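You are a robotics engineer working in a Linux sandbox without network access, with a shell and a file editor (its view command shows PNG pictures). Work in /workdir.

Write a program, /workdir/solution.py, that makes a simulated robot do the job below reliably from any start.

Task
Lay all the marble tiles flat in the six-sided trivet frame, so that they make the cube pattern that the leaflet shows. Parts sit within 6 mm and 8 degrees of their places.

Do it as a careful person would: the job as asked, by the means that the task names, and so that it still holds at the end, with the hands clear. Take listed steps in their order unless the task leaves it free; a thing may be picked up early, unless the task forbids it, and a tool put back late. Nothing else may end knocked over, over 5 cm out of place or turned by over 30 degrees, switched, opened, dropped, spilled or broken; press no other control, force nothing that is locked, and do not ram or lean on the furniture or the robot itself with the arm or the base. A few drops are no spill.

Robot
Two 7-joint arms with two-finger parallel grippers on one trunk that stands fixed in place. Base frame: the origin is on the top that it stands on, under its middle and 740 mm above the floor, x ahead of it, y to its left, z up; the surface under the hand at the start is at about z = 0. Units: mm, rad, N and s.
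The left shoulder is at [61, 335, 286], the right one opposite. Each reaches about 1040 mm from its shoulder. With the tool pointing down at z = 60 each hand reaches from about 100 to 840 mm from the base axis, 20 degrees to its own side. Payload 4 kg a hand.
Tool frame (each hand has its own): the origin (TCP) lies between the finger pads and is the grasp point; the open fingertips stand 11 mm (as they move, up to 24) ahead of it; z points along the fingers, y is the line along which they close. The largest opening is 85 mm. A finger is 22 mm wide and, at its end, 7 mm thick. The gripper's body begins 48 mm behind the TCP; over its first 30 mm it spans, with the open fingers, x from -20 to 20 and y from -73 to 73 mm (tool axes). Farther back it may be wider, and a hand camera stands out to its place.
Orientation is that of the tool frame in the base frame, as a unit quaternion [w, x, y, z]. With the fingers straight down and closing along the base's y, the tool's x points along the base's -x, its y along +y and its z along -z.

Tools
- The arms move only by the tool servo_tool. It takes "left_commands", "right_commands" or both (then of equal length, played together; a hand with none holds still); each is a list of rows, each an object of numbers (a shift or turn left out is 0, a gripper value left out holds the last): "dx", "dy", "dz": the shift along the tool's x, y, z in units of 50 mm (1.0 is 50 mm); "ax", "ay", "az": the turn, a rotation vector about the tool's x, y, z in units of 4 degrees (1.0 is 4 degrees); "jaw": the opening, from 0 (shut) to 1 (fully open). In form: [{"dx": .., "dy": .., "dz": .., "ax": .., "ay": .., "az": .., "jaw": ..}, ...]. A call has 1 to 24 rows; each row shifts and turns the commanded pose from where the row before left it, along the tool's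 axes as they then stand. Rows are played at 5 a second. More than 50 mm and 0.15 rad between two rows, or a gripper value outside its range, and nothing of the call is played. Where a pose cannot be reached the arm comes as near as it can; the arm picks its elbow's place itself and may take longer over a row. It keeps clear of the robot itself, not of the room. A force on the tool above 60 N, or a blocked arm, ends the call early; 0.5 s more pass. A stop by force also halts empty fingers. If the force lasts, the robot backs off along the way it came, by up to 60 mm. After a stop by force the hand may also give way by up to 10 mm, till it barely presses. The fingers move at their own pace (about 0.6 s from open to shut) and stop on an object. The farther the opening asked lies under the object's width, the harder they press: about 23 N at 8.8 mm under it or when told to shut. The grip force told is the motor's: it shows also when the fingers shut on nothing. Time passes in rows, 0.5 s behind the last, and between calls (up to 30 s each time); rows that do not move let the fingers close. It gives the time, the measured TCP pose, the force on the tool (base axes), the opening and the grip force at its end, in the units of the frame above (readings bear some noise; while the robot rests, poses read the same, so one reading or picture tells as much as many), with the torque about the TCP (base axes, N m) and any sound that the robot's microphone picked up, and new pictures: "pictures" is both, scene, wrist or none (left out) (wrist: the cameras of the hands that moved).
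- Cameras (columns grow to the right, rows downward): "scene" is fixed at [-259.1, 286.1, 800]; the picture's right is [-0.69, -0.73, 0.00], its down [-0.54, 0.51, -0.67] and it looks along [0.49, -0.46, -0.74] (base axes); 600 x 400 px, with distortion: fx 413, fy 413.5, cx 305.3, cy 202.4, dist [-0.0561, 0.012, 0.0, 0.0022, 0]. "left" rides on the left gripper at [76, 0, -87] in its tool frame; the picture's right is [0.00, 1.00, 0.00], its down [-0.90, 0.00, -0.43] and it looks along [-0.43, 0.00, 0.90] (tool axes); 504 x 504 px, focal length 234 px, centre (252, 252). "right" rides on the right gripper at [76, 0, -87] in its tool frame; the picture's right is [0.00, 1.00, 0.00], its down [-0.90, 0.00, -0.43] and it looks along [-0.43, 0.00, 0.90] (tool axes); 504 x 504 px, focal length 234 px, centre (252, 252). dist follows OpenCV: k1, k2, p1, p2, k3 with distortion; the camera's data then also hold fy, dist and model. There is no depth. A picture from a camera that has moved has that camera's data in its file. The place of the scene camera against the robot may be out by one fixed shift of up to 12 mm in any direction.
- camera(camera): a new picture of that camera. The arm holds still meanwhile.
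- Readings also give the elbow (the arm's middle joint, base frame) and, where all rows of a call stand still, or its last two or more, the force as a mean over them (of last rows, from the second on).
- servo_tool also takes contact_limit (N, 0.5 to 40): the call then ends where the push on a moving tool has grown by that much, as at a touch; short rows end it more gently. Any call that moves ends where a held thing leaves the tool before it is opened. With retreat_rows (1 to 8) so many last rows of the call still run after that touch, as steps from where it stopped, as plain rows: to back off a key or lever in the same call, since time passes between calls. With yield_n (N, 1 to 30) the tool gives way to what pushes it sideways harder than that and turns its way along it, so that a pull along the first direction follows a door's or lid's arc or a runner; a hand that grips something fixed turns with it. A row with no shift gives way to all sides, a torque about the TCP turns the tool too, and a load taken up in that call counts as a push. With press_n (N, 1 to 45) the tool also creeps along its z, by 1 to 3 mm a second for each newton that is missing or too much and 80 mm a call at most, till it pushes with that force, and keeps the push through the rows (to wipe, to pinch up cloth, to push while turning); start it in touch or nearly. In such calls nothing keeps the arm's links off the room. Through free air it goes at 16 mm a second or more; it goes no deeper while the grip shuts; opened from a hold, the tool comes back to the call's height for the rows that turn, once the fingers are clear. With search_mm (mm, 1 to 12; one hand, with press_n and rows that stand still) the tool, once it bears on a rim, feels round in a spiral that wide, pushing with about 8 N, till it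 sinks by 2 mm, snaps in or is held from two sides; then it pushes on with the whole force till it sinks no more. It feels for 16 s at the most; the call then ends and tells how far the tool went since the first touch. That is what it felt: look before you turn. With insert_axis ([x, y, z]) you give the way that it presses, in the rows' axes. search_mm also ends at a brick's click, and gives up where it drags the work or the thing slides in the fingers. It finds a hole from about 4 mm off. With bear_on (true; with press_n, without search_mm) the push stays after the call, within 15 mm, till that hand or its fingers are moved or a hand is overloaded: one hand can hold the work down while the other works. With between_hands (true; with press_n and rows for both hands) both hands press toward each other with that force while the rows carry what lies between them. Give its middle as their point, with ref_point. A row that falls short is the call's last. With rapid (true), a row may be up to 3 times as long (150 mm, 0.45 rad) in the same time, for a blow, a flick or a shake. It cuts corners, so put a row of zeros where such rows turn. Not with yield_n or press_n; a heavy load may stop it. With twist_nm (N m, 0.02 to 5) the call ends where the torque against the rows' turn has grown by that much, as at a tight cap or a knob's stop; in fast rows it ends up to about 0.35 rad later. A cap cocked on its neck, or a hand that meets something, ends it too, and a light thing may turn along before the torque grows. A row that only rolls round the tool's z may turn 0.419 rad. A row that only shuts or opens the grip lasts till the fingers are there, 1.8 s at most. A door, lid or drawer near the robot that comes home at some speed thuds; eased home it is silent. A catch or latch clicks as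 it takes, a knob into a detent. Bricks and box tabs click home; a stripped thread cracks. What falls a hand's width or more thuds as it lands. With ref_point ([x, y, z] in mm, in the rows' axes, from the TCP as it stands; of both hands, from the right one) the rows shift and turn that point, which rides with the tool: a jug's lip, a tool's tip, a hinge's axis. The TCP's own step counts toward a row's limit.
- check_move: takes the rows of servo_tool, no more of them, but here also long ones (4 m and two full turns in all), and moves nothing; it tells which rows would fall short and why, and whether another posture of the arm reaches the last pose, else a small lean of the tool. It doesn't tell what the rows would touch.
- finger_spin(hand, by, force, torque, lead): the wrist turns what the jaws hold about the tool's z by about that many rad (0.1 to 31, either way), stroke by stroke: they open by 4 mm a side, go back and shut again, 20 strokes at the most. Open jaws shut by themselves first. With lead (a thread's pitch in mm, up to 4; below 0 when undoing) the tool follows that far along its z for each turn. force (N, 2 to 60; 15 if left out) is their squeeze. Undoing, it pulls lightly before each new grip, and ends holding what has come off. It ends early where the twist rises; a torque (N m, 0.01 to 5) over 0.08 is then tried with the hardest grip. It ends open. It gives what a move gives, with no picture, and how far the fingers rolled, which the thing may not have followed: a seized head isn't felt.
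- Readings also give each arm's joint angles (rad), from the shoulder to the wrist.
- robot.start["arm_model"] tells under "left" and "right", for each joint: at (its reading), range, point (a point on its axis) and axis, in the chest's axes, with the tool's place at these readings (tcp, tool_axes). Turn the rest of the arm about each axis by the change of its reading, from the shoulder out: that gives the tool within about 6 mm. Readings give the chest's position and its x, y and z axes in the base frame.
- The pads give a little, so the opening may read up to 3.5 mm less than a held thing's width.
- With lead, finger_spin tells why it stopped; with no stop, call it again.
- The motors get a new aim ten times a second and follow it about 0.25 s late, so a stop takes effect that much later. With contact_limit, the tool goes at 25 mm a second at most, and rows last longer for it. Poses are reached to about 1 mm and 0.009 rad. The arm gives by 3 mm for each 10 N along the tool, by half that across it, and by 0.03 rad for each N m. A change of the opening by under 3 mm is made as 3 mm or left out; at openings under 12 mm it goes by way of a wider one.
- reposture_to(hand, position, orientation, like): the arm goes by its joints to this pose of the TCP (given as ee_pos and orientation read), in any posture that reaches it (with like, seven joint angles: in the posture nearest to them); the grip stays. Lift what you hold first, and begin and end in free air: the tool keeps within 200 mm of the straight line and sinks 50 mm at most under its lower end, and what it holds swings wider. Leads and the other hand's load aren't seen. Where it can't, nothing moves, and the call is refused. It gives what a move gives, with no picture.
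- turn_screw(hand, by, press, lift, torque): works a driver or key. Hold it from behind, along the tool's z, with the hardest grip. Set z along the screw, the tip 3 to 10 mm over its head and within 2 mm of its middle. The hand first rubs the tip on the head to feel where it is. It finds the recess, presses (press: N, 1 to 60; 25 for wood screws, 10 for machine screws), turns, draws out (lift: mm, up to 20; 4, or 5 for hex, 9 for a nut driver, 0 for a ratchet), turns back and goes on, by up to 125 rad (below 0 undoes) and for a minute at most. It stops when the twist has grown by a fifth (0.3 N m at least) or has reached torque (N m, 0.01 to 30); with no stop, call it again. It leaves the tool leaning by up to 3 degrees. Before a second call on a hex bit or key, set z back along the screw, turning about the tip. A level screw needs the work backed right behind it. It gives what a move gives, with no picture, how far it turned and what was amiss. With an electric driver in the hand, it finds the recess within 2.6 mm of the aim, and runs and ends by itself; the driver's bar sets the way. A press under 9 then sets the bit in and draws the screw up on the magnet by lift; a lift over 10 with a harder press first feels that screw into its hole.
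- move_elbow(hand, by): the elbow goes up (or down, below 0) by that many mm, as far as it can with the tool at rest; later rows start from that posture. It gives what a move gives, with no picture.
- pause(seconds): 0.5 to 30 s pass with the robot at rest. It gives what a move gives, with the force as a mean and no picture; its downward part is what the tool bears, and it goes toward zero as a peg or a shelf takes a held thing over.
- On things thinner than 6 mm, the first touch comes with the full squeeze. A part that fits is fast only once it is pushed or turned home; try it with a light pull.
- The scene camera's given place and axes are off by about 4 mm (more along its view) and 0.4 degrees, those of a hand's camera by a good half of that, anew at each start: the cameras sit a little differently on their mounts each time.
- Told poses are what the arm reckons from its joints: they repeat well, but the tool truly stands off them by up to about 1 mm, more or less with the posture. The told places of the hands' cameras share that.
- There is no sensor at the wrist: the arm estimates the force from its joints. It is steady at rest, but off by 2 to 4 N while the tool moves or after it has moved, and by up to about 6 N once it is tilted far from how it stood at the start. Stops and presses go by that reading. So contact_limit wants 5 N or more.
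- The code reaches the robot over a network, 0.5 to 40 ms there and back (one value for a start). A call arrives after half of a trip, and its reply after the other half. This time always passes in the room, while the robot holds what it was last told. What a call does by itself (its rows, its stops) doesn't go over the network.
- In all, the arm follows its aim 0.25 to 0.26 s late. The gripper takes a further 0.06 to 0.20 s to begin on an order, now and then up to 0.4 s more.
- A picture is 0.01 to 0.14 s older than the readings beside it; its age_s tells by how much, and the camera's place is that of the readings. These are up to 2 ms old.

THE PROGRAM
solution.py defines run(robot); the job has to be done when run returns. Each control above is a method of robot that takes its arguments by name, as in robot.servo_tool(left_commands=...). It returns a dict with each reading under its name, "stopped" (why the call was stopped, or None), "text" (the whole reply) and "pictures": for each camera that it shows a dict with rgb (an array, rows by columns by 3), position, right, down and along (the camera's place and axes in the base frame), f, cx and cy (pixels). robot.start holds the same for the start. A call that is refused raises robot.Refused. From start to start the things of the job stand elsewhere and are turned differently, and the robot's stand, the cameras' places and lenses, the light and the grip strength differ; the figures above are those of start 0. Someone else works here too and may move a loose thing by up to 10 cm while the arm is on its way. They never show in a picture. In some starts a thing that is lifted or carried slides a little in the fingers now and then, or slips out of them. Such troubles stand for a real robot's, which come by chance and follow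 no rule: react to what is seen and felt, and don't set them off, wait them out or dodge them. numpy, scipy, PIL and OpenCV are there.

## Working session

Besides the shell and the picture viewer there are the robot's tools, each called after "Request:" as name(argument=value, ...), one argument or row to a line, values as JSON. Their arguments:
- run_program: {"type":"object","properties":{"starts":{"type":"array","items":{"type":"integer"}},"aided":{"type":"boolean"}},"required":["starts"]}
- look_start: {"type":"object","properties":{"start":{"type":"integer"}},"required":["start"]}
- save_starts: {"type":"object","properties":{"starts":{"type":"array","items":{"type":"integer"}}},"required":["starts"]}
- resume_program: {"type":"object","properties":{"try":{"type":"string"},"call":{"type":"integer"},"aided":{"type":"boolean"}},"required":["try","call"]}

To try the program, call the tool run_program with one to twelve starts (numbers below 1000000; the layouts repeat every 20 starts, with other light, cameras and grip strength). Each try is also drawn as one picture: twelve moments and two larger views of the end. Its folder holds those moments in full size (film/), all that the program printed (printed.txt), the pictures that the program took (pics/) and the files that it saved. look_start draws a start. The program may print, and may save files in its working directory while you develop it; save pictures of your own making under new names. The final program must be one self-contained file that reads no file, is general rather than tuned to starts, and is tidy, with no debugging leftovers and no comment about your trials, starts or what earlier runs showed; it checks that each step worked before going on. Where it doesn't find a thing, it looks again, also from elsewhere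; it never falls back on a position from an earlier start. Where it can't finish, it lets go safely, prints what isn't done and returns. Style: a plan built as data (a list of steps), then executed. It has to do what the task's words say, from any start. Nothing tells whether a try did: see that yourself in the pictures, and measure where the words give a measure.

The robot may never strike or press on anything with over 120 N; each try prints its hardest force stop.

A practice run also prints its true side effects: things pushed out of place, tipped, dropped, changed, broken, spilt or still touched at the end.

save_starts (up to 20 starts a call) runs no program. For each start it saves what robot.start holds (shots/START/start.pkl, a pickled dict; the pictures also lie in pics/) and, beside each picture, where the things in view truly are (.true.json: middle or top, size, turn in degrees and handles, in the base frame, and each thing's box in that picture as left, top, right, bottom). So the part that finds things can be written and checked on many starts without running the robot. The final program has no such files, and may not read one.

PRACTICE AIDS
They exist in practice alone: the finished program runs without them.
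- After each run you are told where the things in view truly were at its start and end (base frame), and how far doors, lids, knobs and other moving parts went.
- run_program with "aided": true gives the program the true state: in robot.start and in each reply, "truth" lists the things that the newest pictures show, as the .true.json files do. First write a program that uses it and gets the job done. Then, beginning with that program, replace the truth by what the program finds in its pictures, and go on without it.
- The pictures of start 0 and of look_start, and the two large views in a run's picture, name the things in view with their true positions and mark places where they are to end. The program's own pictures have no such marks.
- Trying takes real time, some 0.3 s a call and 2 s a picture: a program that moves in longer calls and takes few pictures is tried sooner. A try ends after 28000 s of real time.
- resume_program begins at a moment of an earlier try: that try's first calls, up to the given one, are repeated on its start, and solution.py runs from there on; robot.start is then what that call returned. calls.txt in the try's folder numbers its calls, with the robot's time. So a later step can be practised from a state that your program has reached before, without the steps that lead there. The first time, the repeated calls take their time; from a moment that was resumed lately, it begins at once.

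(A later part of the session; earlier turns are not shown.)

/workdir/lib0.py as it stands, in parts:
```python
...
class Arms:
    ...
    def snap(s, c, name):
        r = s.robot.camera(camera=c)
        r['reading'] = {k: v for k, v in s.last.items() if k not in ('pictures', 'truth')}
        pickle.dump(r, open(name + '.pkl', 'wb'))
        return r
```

View /workdir/pics/m1.png

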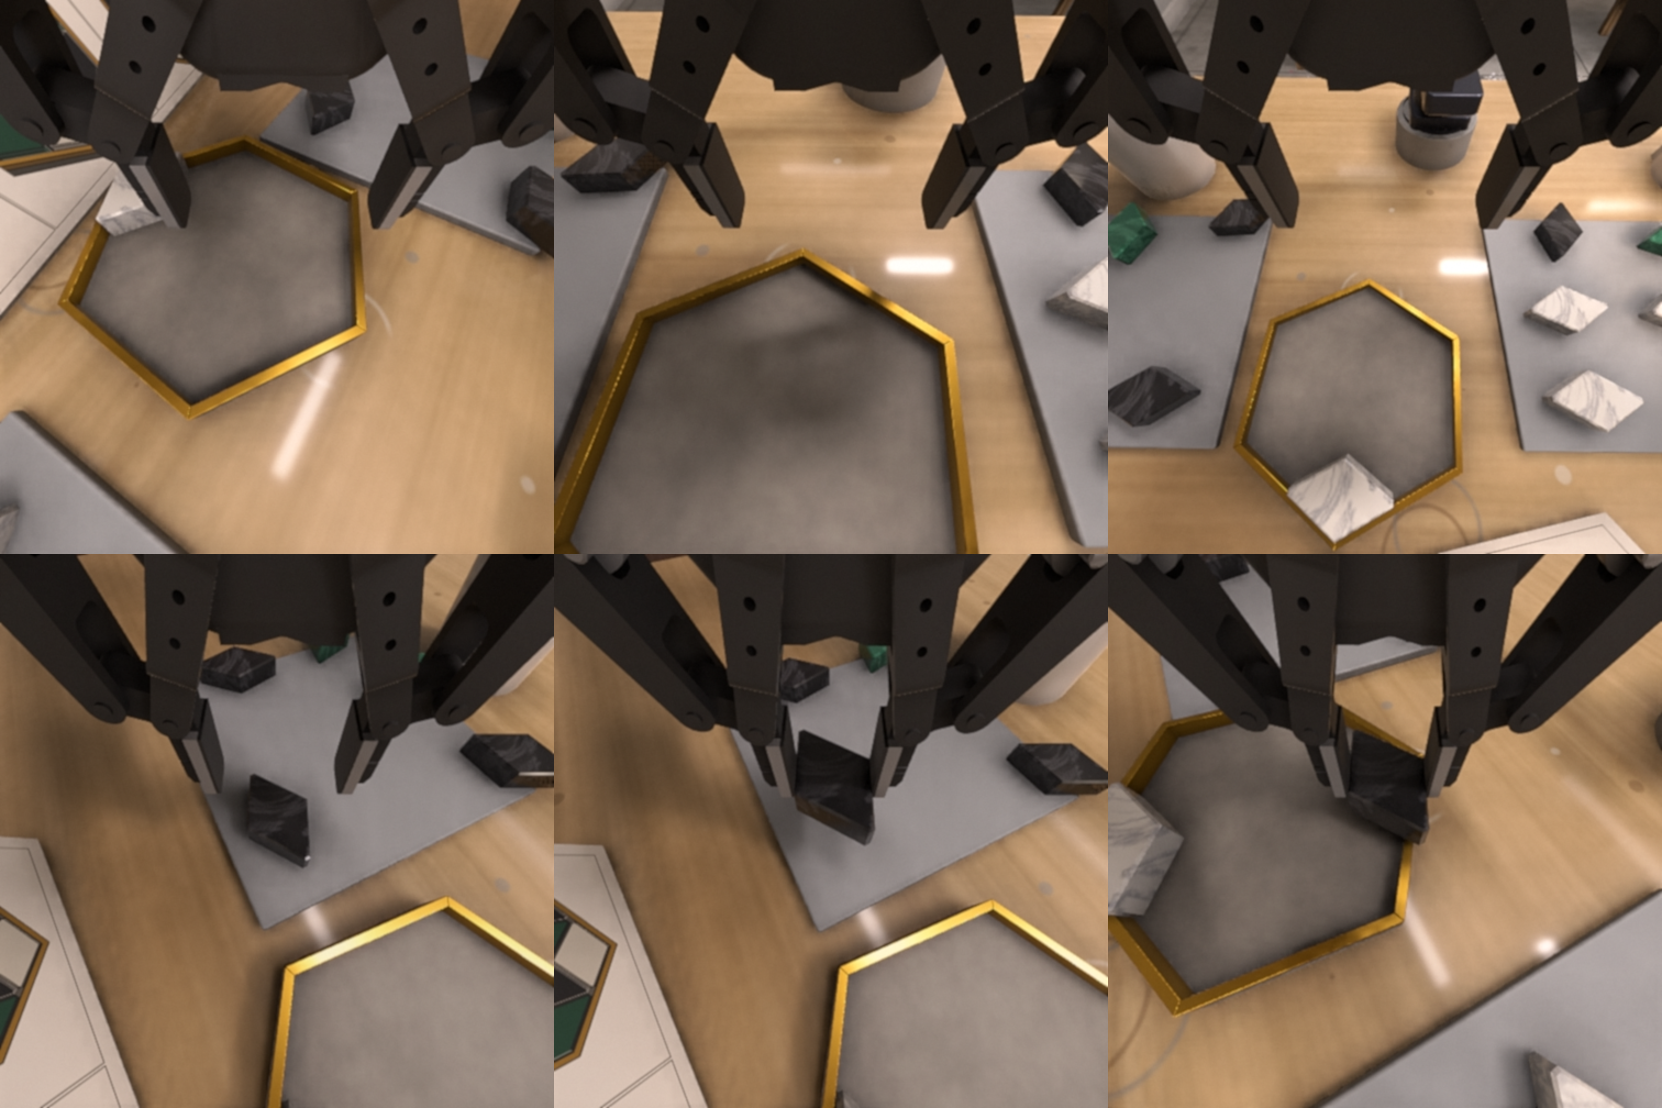

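```bash
cd /workdir; cat > geo.py <<'E'
import numpy as np, cv2, pickle
from scipy.spatial.transform import Rotation as Rot
from scipy.optimize import least_squares
from PIL import Image
def load(f):
    p=list(pickle.load(open(f,'rb'))['pictures'].values())[0]
    R=Rot.from_matrix(np.column_stack([p['right'],p['down'],p['along']])).as_matrix()
    return dict(img=cv2.GaussianBlur(p['rgb'].astype(np.float32),(0,0),0.6),rgb=p['rgb'],R=R,p=np.array(p['position']),f=p['f'])
V=[load(f'runs/004_start0/{n}.pkl') for n in 'f1 f2 f3 f4 f5'.split()]
def cam(v,m): return v['p']+v['R']@m[:3], v['R']@Rot.from_rotvec(m[3:]/100).as_matrix()
def proj(v,m,X):
    p,R=cam(v,m); c=(X-p)@R; return c[...,:2]/c[...,2:]*v['f']+251.5
names='x y yaw rin rout ztop zfloor tv thalf tz zbase'.split()
x0=np.array([313,-84,-95,78.5,83.5,24,14,67.5,19.05,32,0]+[0]*6,float)
def edges(x):
    cx,cy,yaw,rin,rout,zt,zf,tv,th,tz,zb=x[:11]; E=[]
    for k in range(6):
        a=np.radians(60*k); n=np.array([np.cos(a),np.sin(a),0]); t=np.array([-n[1],n[0],0]); Z=np.array([0,0,1.])
        for s in np.arange(-35,36,10):
            if (k==1 and s>-10) or (k==2 and s<10): continue
            E+=[(n*rin+t*s+Z*zt,t,Z,0),(n*rout+t*s+Z*zt,t,Z,1),(n*rin+t*s+Z*zf,t,-n,2),(n*rout+t*s+Z*zb,t,n,3)]
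    for a in np.radians([60,120,240,300]):
        n=np.array([np.cos(a),np.sin(a),0]); t=np.array([-n[1],n[0],0]); mid=np.array([np.sign(n[0])*19.05,np.sign(n[1])*11,0])*th/19.05
        for s in (-12,0,12): E.append((mid+t*s+[0,tv,tz],t,Z,4))
    R=Rot.from_euler('z',yaw,degrees=True).as_matrix()
    return np.array([e[0] for e in E])@R.T+[cx,cy,0],np.array([e[1] for e in E])@R.T,np.array([e[2] for e in E])@R.T,np.array([e[3] for e in E])
x=x0.copy()
for it,reach in enumerate([4,3,3,2,2,2,1.5,1.5]):
    P,T,N,K=edges(x); obs=[]
    for v in V:
        m=x[11:]; c=proj(v,m,P); d=proj(v,m,P+T*4)-c; n=np.c_[-d[:,1],d[:,0]]/np.linalg.norm(d,axis=1)[:,None]
        e=cam(v,m)[0]-P; e/=np.linalg.norm(e,axis=1)[:,None]
        ok=((e*N).sum(1)>0.25)&(c.min(1)>8)&(c[:,0]<496)&(c[:,1]<285)
        s=np.arange(-reach-.5,reach+.6,.25)
        g=(c[:,None,None]+d[:,None,None]*np.linspace(-1,1,9)[None,:,None,None]+n[:,None,None]*s[None,None,:,None]).astype(np.float32)
        pr=cv2.remap(v['img'],g[...,0].reshape(len(c),-1),g[...,1].reshape(len(c),-1),cv2.INTER_CUBIC).reshape(len(c),9,len(s),3).mean(1)
        gr=np.linalg.norm(pr[:,4:]-pr[:,:-4],axis=2); j=gr.argmax(1); ok&=(j>0)&(j<gr.shape[1]-1)&(gr.max(1)>5)
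        obs.append((ok,c+n*s[2:-2][j][:,None],n))
    sig=np.array([5,5,5]+[(.01 if it<2 else 3)]*7+[.01]+[3,3,3,.5,.5,.5]); sig[9]=.01
    def res(x,raw=False):
        P=edges(x)[0]; r=np.concatenate([((proj(v,x[11:],P)-t)*n).sum(1)[ok] for v,(ok,t,n) in zip(V,obs)])
        return r if raw else np.r_[r,(x-x0)/sig*.3]
    x=least_squares(res,x,loss='soft_l1',f_scale=.3).x
    r=res(x,True); kk=np.concatenate([K[o[0]] for o in obs])
print(dict(zip(names,x.round(2).tolist())),x[11:].round(2)); print([(k,int((kk==k).sum()),np.median(abs(r[kk==k])).round(2)) for k in range(5)])
ims=[]
for v in (V[0],V[3]):
    im=cv2.resize(v['rgb'],None,fx=3,fy=3,interpolation=cv2.INTER_CUBIC); P,T,N,K=edges(x)
    for c,k,o in zip(proj(v,x[11:],P),K,((cam(v,x[11:])[0]-P)*N).sum(1)>0):
        if o: cv2.circle(im,tuple(int(round(a)) for a in c*3+1),1,[(255,0,0),(0,0,255),(0,255,0),(255,0,255),(0,255,255)][k],-1)
    ims.append(im)
Image.fromarray(np.vstack([ims[0][350:1180,400:1450],ims[1][150:900,400:1450]])).save('pics/m1.png')
E
python3 geo.py; python3 - <<'E'
import pickle
print([[k for k in pickle.load(open(f'/workdir/shots/{i}/start.pkl','rb'))['pictures'][c] if k in('dist','fy')] for i in range(20) for c in ('left','right')])
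E
```

```text
{'x': 312.68, 'y': -84.19, 'yaw': -93.15, 'rin': 77.92, 'rout': 82.73, 'ztop': 22.19, 'zfloor': 13.04, 'tv': 65.14, 'thalf': 18.53, 'tz': 32.0, 'zbase': 0.0} [ 1.63  1.58  3.28  0.73 -0.01 -3.12]
[(0, 102, np.float64(0.21)), (1, 101, np.float64(0.21)), (2, 68, np.float64(0.26)), (3, 0, np.float64(nan)), (4, 18, np.float64(0.25))]
[[], [], [], [], [], [], [], [], [], [], [], [], [], [], [], [], [], [], [], [], [], [], [], [], [], [], [], [], [], [], [], [], [], [], [], [], [], [], [], []]
numpy/_core/fromnumeric.py:3860: RuntimeWarning: Mean of empty slice.
  return _methods._mean(a, axis=axis, dtype=dtype,
numpy/_core/_methods.py:144: RuntimeWarning: invalid value encountered in scalar divide
  ret = ret.dtype.type(ret / rcount)
```

View /workdir/pics/m1.png

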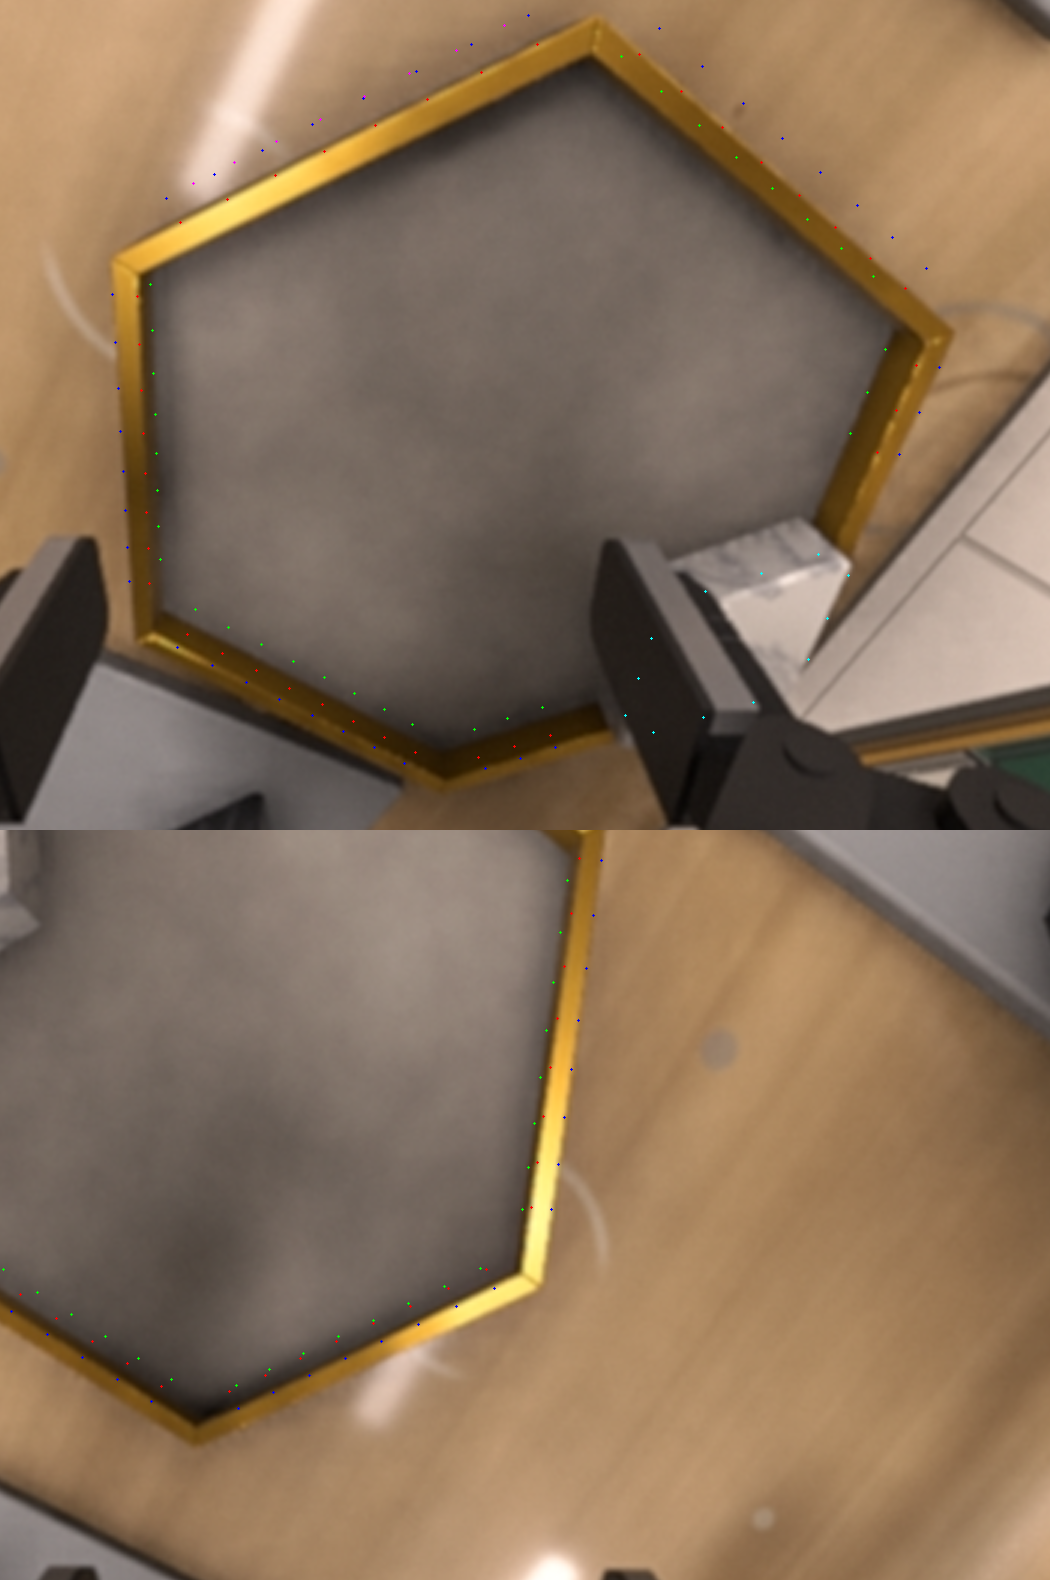

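```bash
mkdir -p /workdir/src; cd /workdir; cat > geo2.py <<'E'
exec(open('geo.py').read().split("x=x0.copy()")[0])
rng=np.random.default_rng(0)
def peaks(v,m,P,T,N,reach,half=4):
    c=proj(v,m,P); d=proj(v,m,P+T*half)-c; n=np.c_[-d[:,1],d[:,0]]/np.linalg.norm(d,axis=1)[:,None]
    e=cam(v,m)[0]-P; e/=np.linalg.norm(e,axis=1)[:,None]
    ok=((e*N).sum(1)>0.25)&(c.min(1)>8)&(c[:,0]<496)&(c[:,1]<285)
    s=np.arange(-reach-.5,reach+.6,.25)
    g=(c[:,None,None]+d[:,None,None]*np.linspace(-1,1,9)[None,:,None,None]+n[:,None,None]*s[None,None,:,None]).astype(np.float32)
    pr=cv2.remap(v['img'],g[...,0].reshape(len(c),-1),g[...,1].reshape(len(c),-1),cv2.INTER_CUBIC).reshape(len(c),9,len(s),3).mean(1)
    gr=np.linalg.norm(pr[:,4:]-pr[:,:-4],axis=2)/(0.02*pr[:,2:-2].mean(2)+1.5)
    pk=np.where((gr[:,1:-1]>gr[:,2:])&(gr[:,1:-1]>=gr[:,:-2]),gr[:,1:-1],0); j=np.argsort(-pk,1)[:,:4]
    st=np.take_along_axis(pk,j,1)
    return ok,c,n,s[3:-3][j],st**2/(st**2+2)
x=x0.copy()
for it in range(6):
    sig=np.array([1,1,1]+[(.01 if it<2 else .6)]*7+[.01]+[2.5,2.5,3,.4,.4,.4]); sig[9]=.01
    P,T,N,K=edges(x); J=[];O=[];S=[];KK=[];VI=[]
    for vi,v in enumerate(V):
        ok,c,n,o,st=peaks(v,x[11:],P,T,N,14 if it==0 else 4)
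        J.append(np.stack([((proj(v,(x+e*.01)[11:],edges(x+e*.01)[0])-c)*n).sum(1)/.01 for e in np.eye(len(x))],1)[ok]);O.append(o[ok]);S.append(st[ok]);KK.append(K[ok]);VI.append(np.full(ok.sum(),vi))
    J,O,S,KK,VI=map(np.concatenate,(J,O,S,KK,VI)); d=np.zeros(len(x))
    if it==0:
        C=np.diag(sig**2)
        for w in np.geomspace(2,.7,14):
            D=rng.multivariate_normal(d,C,1500); sc=(S*np.exp(-.5*(((D@J.T)[...,None]-O)/w)**2)).max(2).sum(1)
            el=D[np.argsort(-sc)[:80]]; d=el.mean(0); C=np.cov(el.T)*1.1
    for k in range(15):
        r=O-(J@d)[:,None]; W=S*np.exp(-.5*(r/(1.0 if k<5 else .6))**2); j=W.argmax(1); i=np.arange(len(j)); w=W[i,j]/.3**2
        d=np.linalg.solve(J.T@(J*w[:,None])+np.diag(sig**-2.),J.T@(w*O[i,j])-(x-x0)/sig**2)
    x=x+d
    print(W.max(1).mean().round(2),dict(zip(names,x.round(2).tolist())),x[11:].round(2))
print([(k,np.median(abs(r[i,j][KK==k])).round(2).item()) for k in (0,1,2,4)],[(k,np.median(abs(r[i,j][VI==k])).round(2).item()) for k in range(5)])
exec("ims=[]"+open('geo.py').read().split("ims=[]")[1])
E
python3 geo2.py
```

```text
0.7 {'x': 312.21, 'y': -85.63, 'yaw': -94.75, 'rin': 78.51, 'rout': 83.49, 'ztop': 23.99, 'zfloor': 14.01, 'tv': 67.49, 'thalf': 19.06, 'tz': 31.99, 'zbase': 0.0} [ 1.46 -2.81 -1.88  0.48 -0.46 -0.34]
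0.71 {'x': 312.2, 'y': -85.66, 'yaw': -94.78, 'rin': 78.51, 'rout': 83.49, 'ztop': 23.99, 'zfloor': 14.01, 'tv': 67.49, 'thalf': 19.06, 'tz': 31.99, 'zbase': 0.0} [ 1.5  -2.84 -1.89  0.5  -0.49 -0.31]
0.84 {'x': 312.02, 'y': -85.56, 'yaw': -94.73, 'rin': 78.08, 'rout': 83.09, 'ztop': 24.55, 'zfloor': 15.96, 'tv': 67.21, 'thalf': 19.2, 'tz': 32.0, 'zbase': 0.0} [ 1.24 -2.51 -1.56  0.61 -0.34 -0.36]
0.83 {'x': 312.03, 'y': -85.52, 'yaw': -94.7, 'rin': 78.08, 'rout': 83.11, 'ztop': 24.56, 'zfloor': 15.93, 'tv': 67.21, 'thalf': 19.19, 'tz': 32.0, 'zbase': 0.0} [ 1.16 -2.48 -1.56  0.62 -0.3  -0.39]
0.83 {'x': 312.05, 'y': -85.52, 'yaw': -94.67, 'rin': 78.07, 'rout': 83.1, 'ztop': 24.52, 'zfloor': 15.9, 'tv': 67.16, 'thalf': 19.2, 'tz': 32.0, 'zbase': 0.0} [ 1.22 -2.49 -1.5   0.63 -0.31 -0.43]
0.84 {'x': 312.04, 'y': -85.49, 'yaw': -94.68, 'rin': 78.07, 'rout': 83.09, 'ztop': 24.53, 'zfloor': 15.9, 'tv': 67.15, 'thalf': 19.19, 'tz': 32.0, 'zbase': 0.0} [ 1.18 -2.5  -1.5   0.61 -0.29 -0.44]
[(0, 0.26), (1, 0.25), (2, 0.23), (4, 0.21)] [(0, 0.25), (1, 0.22), (2, 0.24), (3, 0.25), (4, 0.26)]
```

```bash
cd /workdir; cat > src/a_base.py <<'E'
"""Lays the marble tiles into the six-sided trivet frame in the leaflet's cube pattern.

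Lengths are in mm and angles in degrees; a pose is a 4 x 4 matrix in the base frame.
"""
import itertools
from dataclasses import dataclass, field

import cv2
import numpy as np
from scipy.spatial.transform import Rotation


# ---------------------------------------------------------------- geometry

def shift(x=0.0, y=0.0, z=0.0):
    pose = np.eye(4)
    pose[:3, 3] = x, y, z
    return pose


def turn(x=0.0, y=0.0, z=0.0):
    pose = np.eye(4)
    pose[:3, :3] = cv2.Rodrigues(np.radians([x, y, z], dtype=float))[0]
    return pose


def motion(step):
    """The pose for three shifts followed by a rotation vector."""
    return shift(*step[:3]) @ turn(*step[3:])


def step_between(start, end):
    """The step, in the axes of start, whose motion leads from start to end."""
    change = np.linalg.inv(start) @ end
    return np.r_[change[:3, 3], Rotation.from_matrix(change[:3, :3]).as_rotvec(degrees=True)]


def carry(pose, points):
    return np.asarray(points, float) @ pose[:3, :3].T + pose[:3, 3]


def heading(pose):
    return np.degrees(np.arctan2(pose[1, 0], pose[0, 0]))


def tilt(pose):
    return np.degrees(np.arccos(min(1.0, abs(pose[2, 2]))))


def wrap(angle, period=360.0):
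    return (angle + period / 2) % period - period / 2


def toward(angle):
    return np.array([np.cos(np.radians(angle)), np.sin(np.radians(angle))])


def apart(first, second):
    """The level distance between two poses."""
    return np.linalg.norm(first[:2, 3] - second[:2, 3])
E
cat > aided.py <<'E'
import pickle, time
POINT_DOWN = turn(x=180)
def tip(w): return np.sqrt(57.15**2 - (w/2-5.2)**2) - 32.7
def tool_at(x,y,z,h): return shift(x,y,z) @ turn(z=h) @ POINT_DOWN
LOG=[]
class Hand:
    def __init__(s, robot, name):
        s.robot, s.name = robot, name
        s.side = 1 if name=='left' else -1
        s.shoulder = np.array([60, 330*s.side, 286.])
        s.read(robot.start); s.aim = s.pose
    def read(s, r):
        w,x,y,z = r[s.name+'_orientation']
        s.pose = shift(*r[s.name+'_ee_pos']); s.pose[:3,:3] = Rotation.from_quat([x,y,z,w]).as_matrix()
        s.opening = r[s.name+'_gripper_width']; s.force = np.array(r[s.name+'_wrist_force']); s.r = r
    def twist(s, pose): return wrap(heading(pose) + 45*s.side) - 45*s.side
    def wrist(s, pose): return carry(pose,[0,0,-309.5]) - s.shoulder
    def line(s, a, b, pace=40):
        h0,h1 = s.twist(a), s.twist(b)
        l0 = step_between(tool_at(*a[:3,3],h0), a)[3:]; l1 = step_between(tool_at(*b[:3,3],h1), b)[3:]
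        u = np.r_[a[:3,3],h0,l0]; v = np.r_[b[:3,3],h1,l1]
        n = int(max(np.linalg.norm((v-u)[:3])/pace, np.linalg.norm((v-u)[3:])/8))+1
        out=[]
        for q in np.linspace(u,v,n+1)[1:-1]:
            P = tool_at(*q[:4]) @ turn(*q[4:]); w = s.wrist(P); r=np.linalg.norm(w[:2])
            need = np.sqrt(max(0,255**2-w[2]**2))
            if r<need: P = shift(*(w[:2]*(need/r-1))) @ P
            out.append(P)
        return out+[b]
    def rows(s, legs):
        at = s.aim; rows=[]
        for goal,pace in legs:
            for P in s.line(at,goal,pace):
                d = step_between(at,P)/[50,50,50,4,4,4]; at=P
                rows.append(dict(zip(('dx','dy','dz','ax','ay','az'), d.tolist())))
        return rows
    def move(s, *legs, opening=None, **kw):
        rows = s.rows(legs) or [{}]
        if opening is not None: rows[0]['jaw']=opening/85
        t=time.time()
        for i in range(0,len(rows),24):
            r = s.robot.servo_tool(**{s.name+'_commands':rows[i:i+24]}, **kw); s.read(r)
            if r['stopped']: break
        if legs: s.aim = legs[-1][0]
        e = step_between(s.aim,s.pose)
        extra=[l for l in r['text'].split('\n') if not l.startswith(('left_','right_','time_s','chest')) and 'joints allow' not in l]
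        print(' ',s.name[0],r['time_s'],s.aim[:3,3].round(0),round(s.twist(s.aim)),'e',e.round(1),'F',s.force,'w',s.opening,'J',np.round(r[s.name+'_joint angles'],1),f'{time.time()-t:.1f}s',*extra)
        if r['stopped'] or np.abs(e).max()>2: s.aim=s.pose
        else: s.aim = s.aim @ motion(e*0.25)
        return not r['stopped'] and np.abs(e).max()<3
    def look(s, tag):
        r = s.robot.camera(camera=s.name)
        LOG.append(dict(tag=tag,hand=s.name,pose=s.pose,opening=s.opening,pic=r['pictures'][s.name],truth=r.get('truth')))
        return r['truth']
def tp(t): return shift(*t['centre']) @ turn(z=t['yaw'])
S3=np.sqrt(3)/4
SLOTS=[('black',-3,1,60,-30),('green',-1,1,120,-60),('black',1,1,60,-30),('green',3,1,120,0),('white',-2,0,0,-90),('white',2,0,0,-90),
       ('black',-1,-1,60,-60),('green',-3,-1,120,210),('green',1,-1,120,-60),('black',3,-1,60,-30),('white',0,-2,0,-90)]
def run(robot):
    try: main(robot)
    finally: pickle.dump(LOG,open('log.pkl','wb'))
def main(robot):
    H=[Hand(robot,'left'),Hand(robot,'right')]
    things=[]
    for h in H:
        h.look('start')
        h.move((tool_at(300,330*h.side,300,0),40)); things+=h.look('survey')
    for h in H:
        h.move((tool_at(280,120*h.side,280,0),40)); things+=h.look('survey')
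        h.move((tool_at(250,540*h.side,300,0),40))
    tiles=list({(t['name'],tuple(t['centre'])):t for t in things if 'marble' in t['name']}.values())
    frame=[t for t in things if 'frame' in t['name']][-1]
    print(len(tiles),'tiles')
    for col,u,v,ax,entry in SLOTS:
        F=shift(z=-16)@tp(frame)
        def slot(F,a=44.8,off=0): return F@shift(*(np.array([u*S3*a,v*.75*a])+off*toward(entry)),23)@turn(z=ax)
        cands=[]
        for t in tiles:
            if not t['name'].startswith(col): continue
            for h in H:
                for psi in (30,-30,150,-150):
                    for flip in (0,180):
                        for lean in (0,):
                            G=turn(z=psi)@shift(z=9-6)@turn(y=lean)@shift(z=tip(38.1))@POINT_DOWN
                            P=tp(t)@G; Q=slot(F)@turn(z=flip)@G
                            d=[np.linalg.norm(h.wrist(X)) for X in (P,Q)]
                            if min(d)<252 or max(d)>722: continue
                            c=0
                            for X in (P,Q):
                                w=h.wrist(X); c+=(wrap(heading(X)-np.degrees(np.arctan2(w[1],w[0])))/90)**4
                                cam=carry(X,[76,0,-87])[:2]
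                                c+=sum(max(0,170-np.linalg.norm(cam-b))/20 for b in ([60,330],[60,-330],[0,0]))
                            cands.append((c+apart(P,Q)/300+max(0,max(d)-600)/100,len(cands),t,h,G,flip))
        if not cands: print('no candidate',col); continue
        c,_,t,h,G,flip=min(cands); tiles.remove(t)
        print('SLOT',col,u,v,t['centre'],h.name,round(c,2))
        o=H[1] if h is H[0] else H[0]
        if abs(o.aim[1,3])<500: o.move((shift(z=60)@o.aim,40),(tool_at(250,540*o.side,300,0),40))
        P=tp(t)@G
        rows=h.rows([(shift(z=60)@P,80),(P,80)])
        t0=time.time(); r=robot.check_move(**{h.name+'_commands':rows[:24]}); print('  check',{k:v for k,v in r.items() if k not in('truth','pictures')},round(time.time()-t0,1))
        h.move((shift(z=60)@P,40),opening=54)
        seen=[s for s in h.look('hover') if s['name']==t['name']]
        t=min(seen,key=lambda s:apart(tp(s),tp(t))); P=tp(t)@G
        if not h.move((shift(z=16)@P,25)): continue
        h.move((P,4),contact_limit=10)
        h.look('grasp')
        h.move(opening=0)
        rel=step_between(h.pose,P); held=shift(rel[0],0,rel[2])@np.linalg.inv(G)
        def goal(S,dz): return shift(z=dz)@S@turn(z=flip)@np.linalg.inv(held)
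        ok=h.move((shift(z=45)@P,15),(goal(slot(F,44,5),45),35))
        tr=h.look('carry'); frame=[s for s in tr if 'frame' in s['name']][0]; F=shift(z=-16)@tp(frame)
        me=min([s for s in tr if s['name']==t['name']],key=lambda s:np.linalg.norm(tp(s)[:3,3]-(h.pose@held)[:3,3]))
        print('  held',(carry(np.linalg.inv(h.pose),me['centre'])-held[:3,3]).round(1),me['tilt'],me['centre'])
        if h.opening<30: print('LOST'); continue
        h.move((goal(slot(F,44,5),23),15)); h.look('low')
        h.move((goal(slot(F,44,5),14),4),(goal(slot(F,44),14),2),(goal(slot(F,44),7),3),(goal(slot(F),7),2),contact_limit=12)
        h.move(opening=46)
        h.move((shift(z=60)@h.aim,20))
        tr=h.look('after'); frame=[s for s in tr if 'frame' in s['name']][0]; F=shift(z=-16)@tp(frame)
        me=min([s for s in tr if s['name']==t['name']],key=lambda s:apart(tp(s),slot(F)))
        print('  RESULT',step_between(slot(F),tp(me))[:3].round(1),wrap(me['yaw']-heading(slot(F)),180).round(0),me['tilt'],frame['centre'],frame['yaw'])
    h.move((tool_at(*F[:2,3]-[20,0],170,0),40),opening=85); h.look('end')
    h.move((tool_at(280,120*h.side,280,0),40)); h.look('survey')
E
cat src/a_base.py aided.py > solution.py
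```

```text
(no output)
```

Request:
run_program(
  starts=[14,1],
  aided=true,
)

```text
start 14: the program ran to its end; ended at 55 s after 75 calls; force stops 0; side effects: none; picture: runs/005_start14/film.png
truly, at the start (base frame, mm): trivet frame middle [236.0, 82.0, 16.0], turned -101.0 degrees; white marble tile middle [245.0, 370.0, 17.0], turned -86.0 degrees; white marble tile middle [245.0, 260.0, 17.0], turned -86.0 degrees; white marble tile middle [320.0, 260.0, 17.0], turned -90.0 degrees; green marble tile middle [170.0, 370.0, 17.0], turned -93.0 degrees; green marble tile middle [170.0, -100.0, 17.0], turned -93.0 degrees; green marble tile middle [141.0, -259.0, 17.0], turned -12.0 degrees; green marble tile middle [320.0, 370.0, 17.0], turned -91.0 degrees; black marble tile middle [320.0, -232.0, 17.0], turned -69.0 degrees; black marble tile middle [147.0, 279.0, 17.0], turned 79.0 degrees; black marble tile middle [245.0, -100.0, 17.0], turned -83.0 degrees; black marble tile middle [320.0, -100.0, 17.0], turned -86.0 degrees; trivet leaflet middle [499.0, 106.0, 133.0], turned -90.0 degrees; second tile board middle [245.0, -155.0, 4.0], turned -90.0 degrees
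truly, at the end (base frame, mm): trivet frame middle [236.0, 82.0, 16.0], turned -101.0 degrees; white marble tile middle [245.0, 370.0, 17.0], turned -86.0 degrees; white marble tile middle [245.0, 260.0, 17.0], turned -86.0 degrees; white marble tile middle [320.0, 260.0, 17.0], turned -90.0 degrees; green marble tile middle [170.0, 370.0, 17.0], turned -93.0 degrees; green marble tile middle [170.0, -100.0, 17.0], turned -93.0 degrees; green marble tile middle [141.0, -259.0, 17.0], turned -12.0 degrees; green marble tile middle [320.0, 370.0, 17.0], turned -91.0 degrees; black marble tile middle [288.0, -109.0, 27.0], turned -87.0 degrees; black marble tile middle [147.0, 279.0, 17.0], turned 79.0 degrees; black marble tile middle [245.0, -100.0, 17.0], turned -83.0 degrees; black marble tile middle [322.0, -100.0, 17.0], turned -86.0 degrees; second tile board middle [245.0, -155.0, 4.0], turned -90.0 degrees; first tile board middle [245.0, 315.0, 4.0], turned -90.0 degrees; trivet leaflet middle [499.0, 106.0, 133.0], turned -90.0 degrees
  103.] -42 e [-234.3 -499.5 -147.     1.     1.    57. ] F [ 1.4 -1.5 -0.1] w 54.3 J [ 1.1  1.2  2.5  2.2 -0.7  2.1 -3.1] 1.2s left hand out of reach, approached as far as the arm can: row 1 (row 1: joint 6, 7 at its end (1 is at the shoulder); short by 38.0 mm and 0.07 rad)
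  l 50.8 [ 141. -259.   59.] -42 e [-234.3 -499.5 -191.     1.     1.    57. ] F [ 1.5 -1.6 -0.2] w 54.3 J [ 1.1  1.2  2.5  2.2 -0.7  2.1 -3.1] 1.4s left hand out of reach, approached as far as the arm can: row 1 (row 1: joint 6, 7 at its end (1 is at the shoulder); short by 24.0 mm and 0.035 rad)
SLOT black 3 -1 [147.0, 279.0, 17.0] right 2.73
  l 51.5 [250. 540. 300.] 0 e [ 49.8 269.4  41.3   0.7   1.4  99. ] F [ 1.9 -1.1  0.4] w 54.3 J [ 1.1  1.2  2.5  2.1 -0.7  2.1 -3.1] 1.8s left hand out of reach, approached as far as the arm can: row 1 (row 1: joint 6, 7 at its end (1 is at the shoulder); short by 21.0 mm and 0.0 rad)
  check {'stopped': None, 'text': 'right hand would fall short: row 1, 2, 3, 4, 5, 6, 7 (row 1: the arm would meet the other arm; short by 60.0 mm and 0.105 rad; no clear posture reaches the last pose from here)', 'right hand would fall short': 'row 1, 2, 3, 4, 5, 6, 7 (row 1: the arm would meet the other arm; short by 60.0 mm and 0.105 rad; no clear posture reaches the last pose from here)'} 1.1
  r 52.2 [147. 279. 103.] 49 e [-2.008e+02  3.423e+02  1.080e+01 -2.000e-01  1.000e-01 -4.110e+01] F [-1.4  0.3 -0.1] w 54.0 J [ 0.2  0.5 -0.8  2.2  0.6  0.6  0.1] 1.2s right hand out of reach, approached as far as the arm can: row 1 (row 1: the arm would meet the other arm; short by 29.0 mm and 0.052 rad)
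  r 53.0 [147. 279.  59.] 49 e [-200.8  342.4  -33.3    0.     0.   -41.1] F [-1.8  0.4  0.1] w 54.0 J [ 0.2  0.5 -0.8  2.2  0.6  0.6  0.1] 1.5s right hand out of reach, approached as far as the arm can: row 1 (row 1: the arm would meet the other arm; short by 25.0 mm and 0.052 rad)
no candidate white
  r 54.3 [216.  82. 170.] 0 e [ 57.7 179.2  78.    0.    0.  -90.1] F [-1.8  0.4  0.1] w 84.7 J [ 0.2  0.5 -0.8  2.2  0.6  0.6  0.1] 1.9s right hand out of reach, approached as far as the arm can: row 1 (row 1: the arm would meet the other arm; short by 17.0 mm and 0.14 rad)
  r 55.0 [ 280. -120.  280.] 0 e [-6.30e+00 -2.28e+01  1.88e+02 -1.00e-01  1.00e-01 -9.01e+01] F [-1.9  0.4  0.1] w 84.7 J [ 0.2  0.5 -0.8  2.2  0.6  0.6  0.1] 1.2s right hand out of reach, approached as far as the arm can: row 1 (row 1: the arm would meet the other arm; short by 16.0 mm and 0.14 rad)

start 1: the program ran to its end; ended at 232 s after 187 calls; force stops 0; side effects: none; picture: runs/005_start1/film.png
truly, at the start (base frame, mm): trivet frame middle [295.0, 25.0, 16.0], turned -91.0 degrees; white marble tile middle [295.0, 320.0, 17.0], turned -86.0 degrees; white marble tile middle [295.0, 210.0, 17.0], turned -86.0 degrees; white marble tile middle [356.0, 201.0, 17.0], turned -89.0 degrees; green marble tile middle [220.0, 320.0, 17.0], turned -93.0 degrees; green marble tile middle [268.0, -180.0, 17.0], turned 76.0 degrees; green marble tile middle [185.0, -292.0, 17.0], turned -164.0 degrees; green marble tile middle [393.0, 308.0, 17.0], turned -173.0 degrees; black marble tile middle [290.0, -303.0, 17.0], turned 75.0 degrees; black marble tile middle [186.0, 187.0, 17.0], turned 13.0 degrees; black marble tile middle [351.0, -166.0, 17.0], turned -42.0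 degrees; black marble tile middle [385.0, -253.0, 17.0], turned -11.0 degrees; trivet leaflet middle [558.0, 108.0, 133.0], turned -86.0 degrees; first tile board middle [295.0, 265.0, 4.0], turned -90.0 degrees; second tile board middle [295.0, -205.0, 4.0], turned -90.0 degrees
truly, at the end (base frame, mm): trivet frame middle [295.0, 25.0, 16.0], turned -91.0 degrees; white marble tile middle [227.0, 26.0, 23.0], turned -91.0 degrees; white marble tile middle [295.0, 63.0, 23.0], turned -90.0 degrees; white marble tile middle [295.0, -14.0, 23.0], turned -91.0 degrees; green marble tile middle [262.0, 84.0, 23.0], turned -151.0 degrees; green marble tile middle [329.0, 44.0, 23.0], turned 29.0 degrees; green marble tile middle [261.0, 6.0, 23.0], turned -151.0 degrees; green marble tile middle [328.0, -33.0, 23.0], turned -151.0 degrees; black marble tile middle [260.0, -33.0, 23.0], turned 149.0 degrees; black marble tile middle [330.0, 83.0, 23.0], turned -31.0 degrees; black marble tile middle [328.0, 6.0, 23.0], turned -31.0 degrees; black marble tile middle [262.0, 45.0, 23.0], turned -31.0 degrees; second tile board middle [295.0, -205.0, 4.0], turned -90.0 degrees; trivet leaflet middle [558.0, 108.0, 133.0], turned -86.0 degrees; first tile board middle [295.0, 265.0, 4.0], turned -90.0 degrees
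 0.7 -1.3] 6.4s
  held [0.6 0.1 0.5] 0 [258.0, -36.0, 69.0]
  l 200.5 [258. -36.  72.] -1 e [-0.6  0.4 -0.5  0.2 -0.1 -0.2] F [0.6 0.8 1. ] w 38.1 J [ 0.8  0.6 -0.3  1.9  0.3  0.7 -1.3] 2.0s
  l 203.0 [260. -33.  56.] -1 e [-0.5  0.1 -0.7  0.2 -0.1 -0.2] F [0.6 0.1 0.1] w 38.1 J [ 0.9  0.6 -0.3  1.9  0.3  0.6 -1.3] 4.9s
  l 204.1 [260. -33.  56.] -1 e [-0.4  0.1 -0.6 -0.2  0.4 -0.1] F [ 0.8 -0.2  1.8] w 46.7 J [ 0.9  0.6 -0.3  1.9  0.3  0.6 -1.4] 1.8s
  l 205.4 [260. -33. 117.] -1 e [-0.6  0.2 -0.8 -0.  -0.1 -0.1] F [-0.8 -0.2 -0.7] w 46.7 J [ 0.8  0.5 -0.4  1.9  0.3  0.8 -1.3] 1.6s
  RESULT [-0.1 -0.5  0. ] 0.0 0 [295.0, 25.0, 16.0] -91.0
SLOT white 0 -2 [295.0, 320.0, 17.0] right 1.95
  l 209.3 [250. 540. 300.] 0 e [ 0.  -0.8  0.3 -0.2  0.2  0.1] F [-0.7 -0.4 -2. ] w 46.7 J [-0.1 -0.1  0.7  1.9  0.   1.3  0.8] 5.2s
  check {'stopped': None, 'text': 'every row is in reach', 'every row is in reach': ''} 0.3
  r 215.4 [295. 320. 103.] 64 e [-0.2  0.9 -1.   0.2  0.1  0.1] F [ 1.1 -2.3 -1.4] w 53.8 J [ 1.2  1.1 -0.1  0.6  0.1  1.4 -0.1] 7.6s
  r 216.3 [295. 320.  59.] 64 e [ 0.5  0.8 -0.2  0.2  0.1  0.1] F [ 0.  -2.6  1. ] w 53.8 J [ 1.2  1.2 -0.1  0.7  0.1  1.3 -0.1] 1.4s
  r 217.8 [295. 320.  43.] 64 e [-0.3  0.4  0.4 -0.3 -0.   0.1] F [ 0.  -1.1  1.3] w 53.8 J [ 1.2  1.2 -0.1  0.7  0.1  1.3 -0.1] 2.0s
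  r 219.4 [295. 320.  43.] 64 e [ 0.2  0.2 -1.5 -0.2  0.1  0.1] F [ 0.5 -0.7  1.7] w 38.1 J [ 1.2  1.2 -0.1  0.7  0.1  1.3 -0.1] 2.8s
  r 222.4 [224.  26.  95.] 59 e [-0.2  0.6 -0.1  0.1  0.1 -0.2] F [ 0.7 -0.6 -1. ] w 38.1 J [ 1.1  0.5 -0.1  2.   0.1  0.6 -0.2] 6.0s
  held [-0.9  0.1  0.1] 0 [224.0, 25.0, 68.0]
  r 223.3 [224.  26.  73.] 59 e [-0.2 -0.3  0.1 -0.  -0.2  0.3] F [ 0.1 -0.5  1.7] w 38.1 J [ 1.1  0.6 -0.1  2.   0.1  0.6 -0.2] 1.6s
  r 225.8 [228.  26.  57.] 59 e [-0.  -0.3 -0.2 -0.  -0.2  0.2] F [ 1.1 -1.5 -0.2] w 38.1 J [ 1.1  0.6 -0.1  2.   0.1  0.5 -0.2] 5.0s
  r 226.7 [228.  26.  57.] 59 e [-0.  -0.2 -0.2 -0.  -0.1  0.1] F [ 1.  -1.6  0.2] w 46.7 J [ 1.1  0.6 -0.1  2.   0.1  0.5 -0.2] 1.7s
  r 228.0 [228.  26. 117.] 59 e [-0.1  0.3 -0.3  0.   0.1  0.1] F [ 1.  -0.9 -2.4] w 46.7 J [ 1.   0.5 -0.1  2.   0.1  0.7 -0.2] 1.7s
  RESULT [ 0.2 -0.8  0. ] 0.0 0 [295.0, 25.0, 16.0] -91.0
  r 230.2 [275.  25. 170.] 0 e [ 0.1 -0.3  0.   0.1  0.1 -0.1] F [ 0.7 -1.   0.3] w 85.1 J [ 1.1  0.4  0.2  1.8 -0.1  0.9 -0.9] 2.9s
  r 232.4 [ 280. -120.  280.] 0 e [ 0.1 -1.6 -0.1  0.   0.1 -0.3] F [ 0.3 -2.3 -0.7] w 85.1 J [ 1.   0.   0.2  1.9 -0.   1.2 -0.7] 2.8s
```

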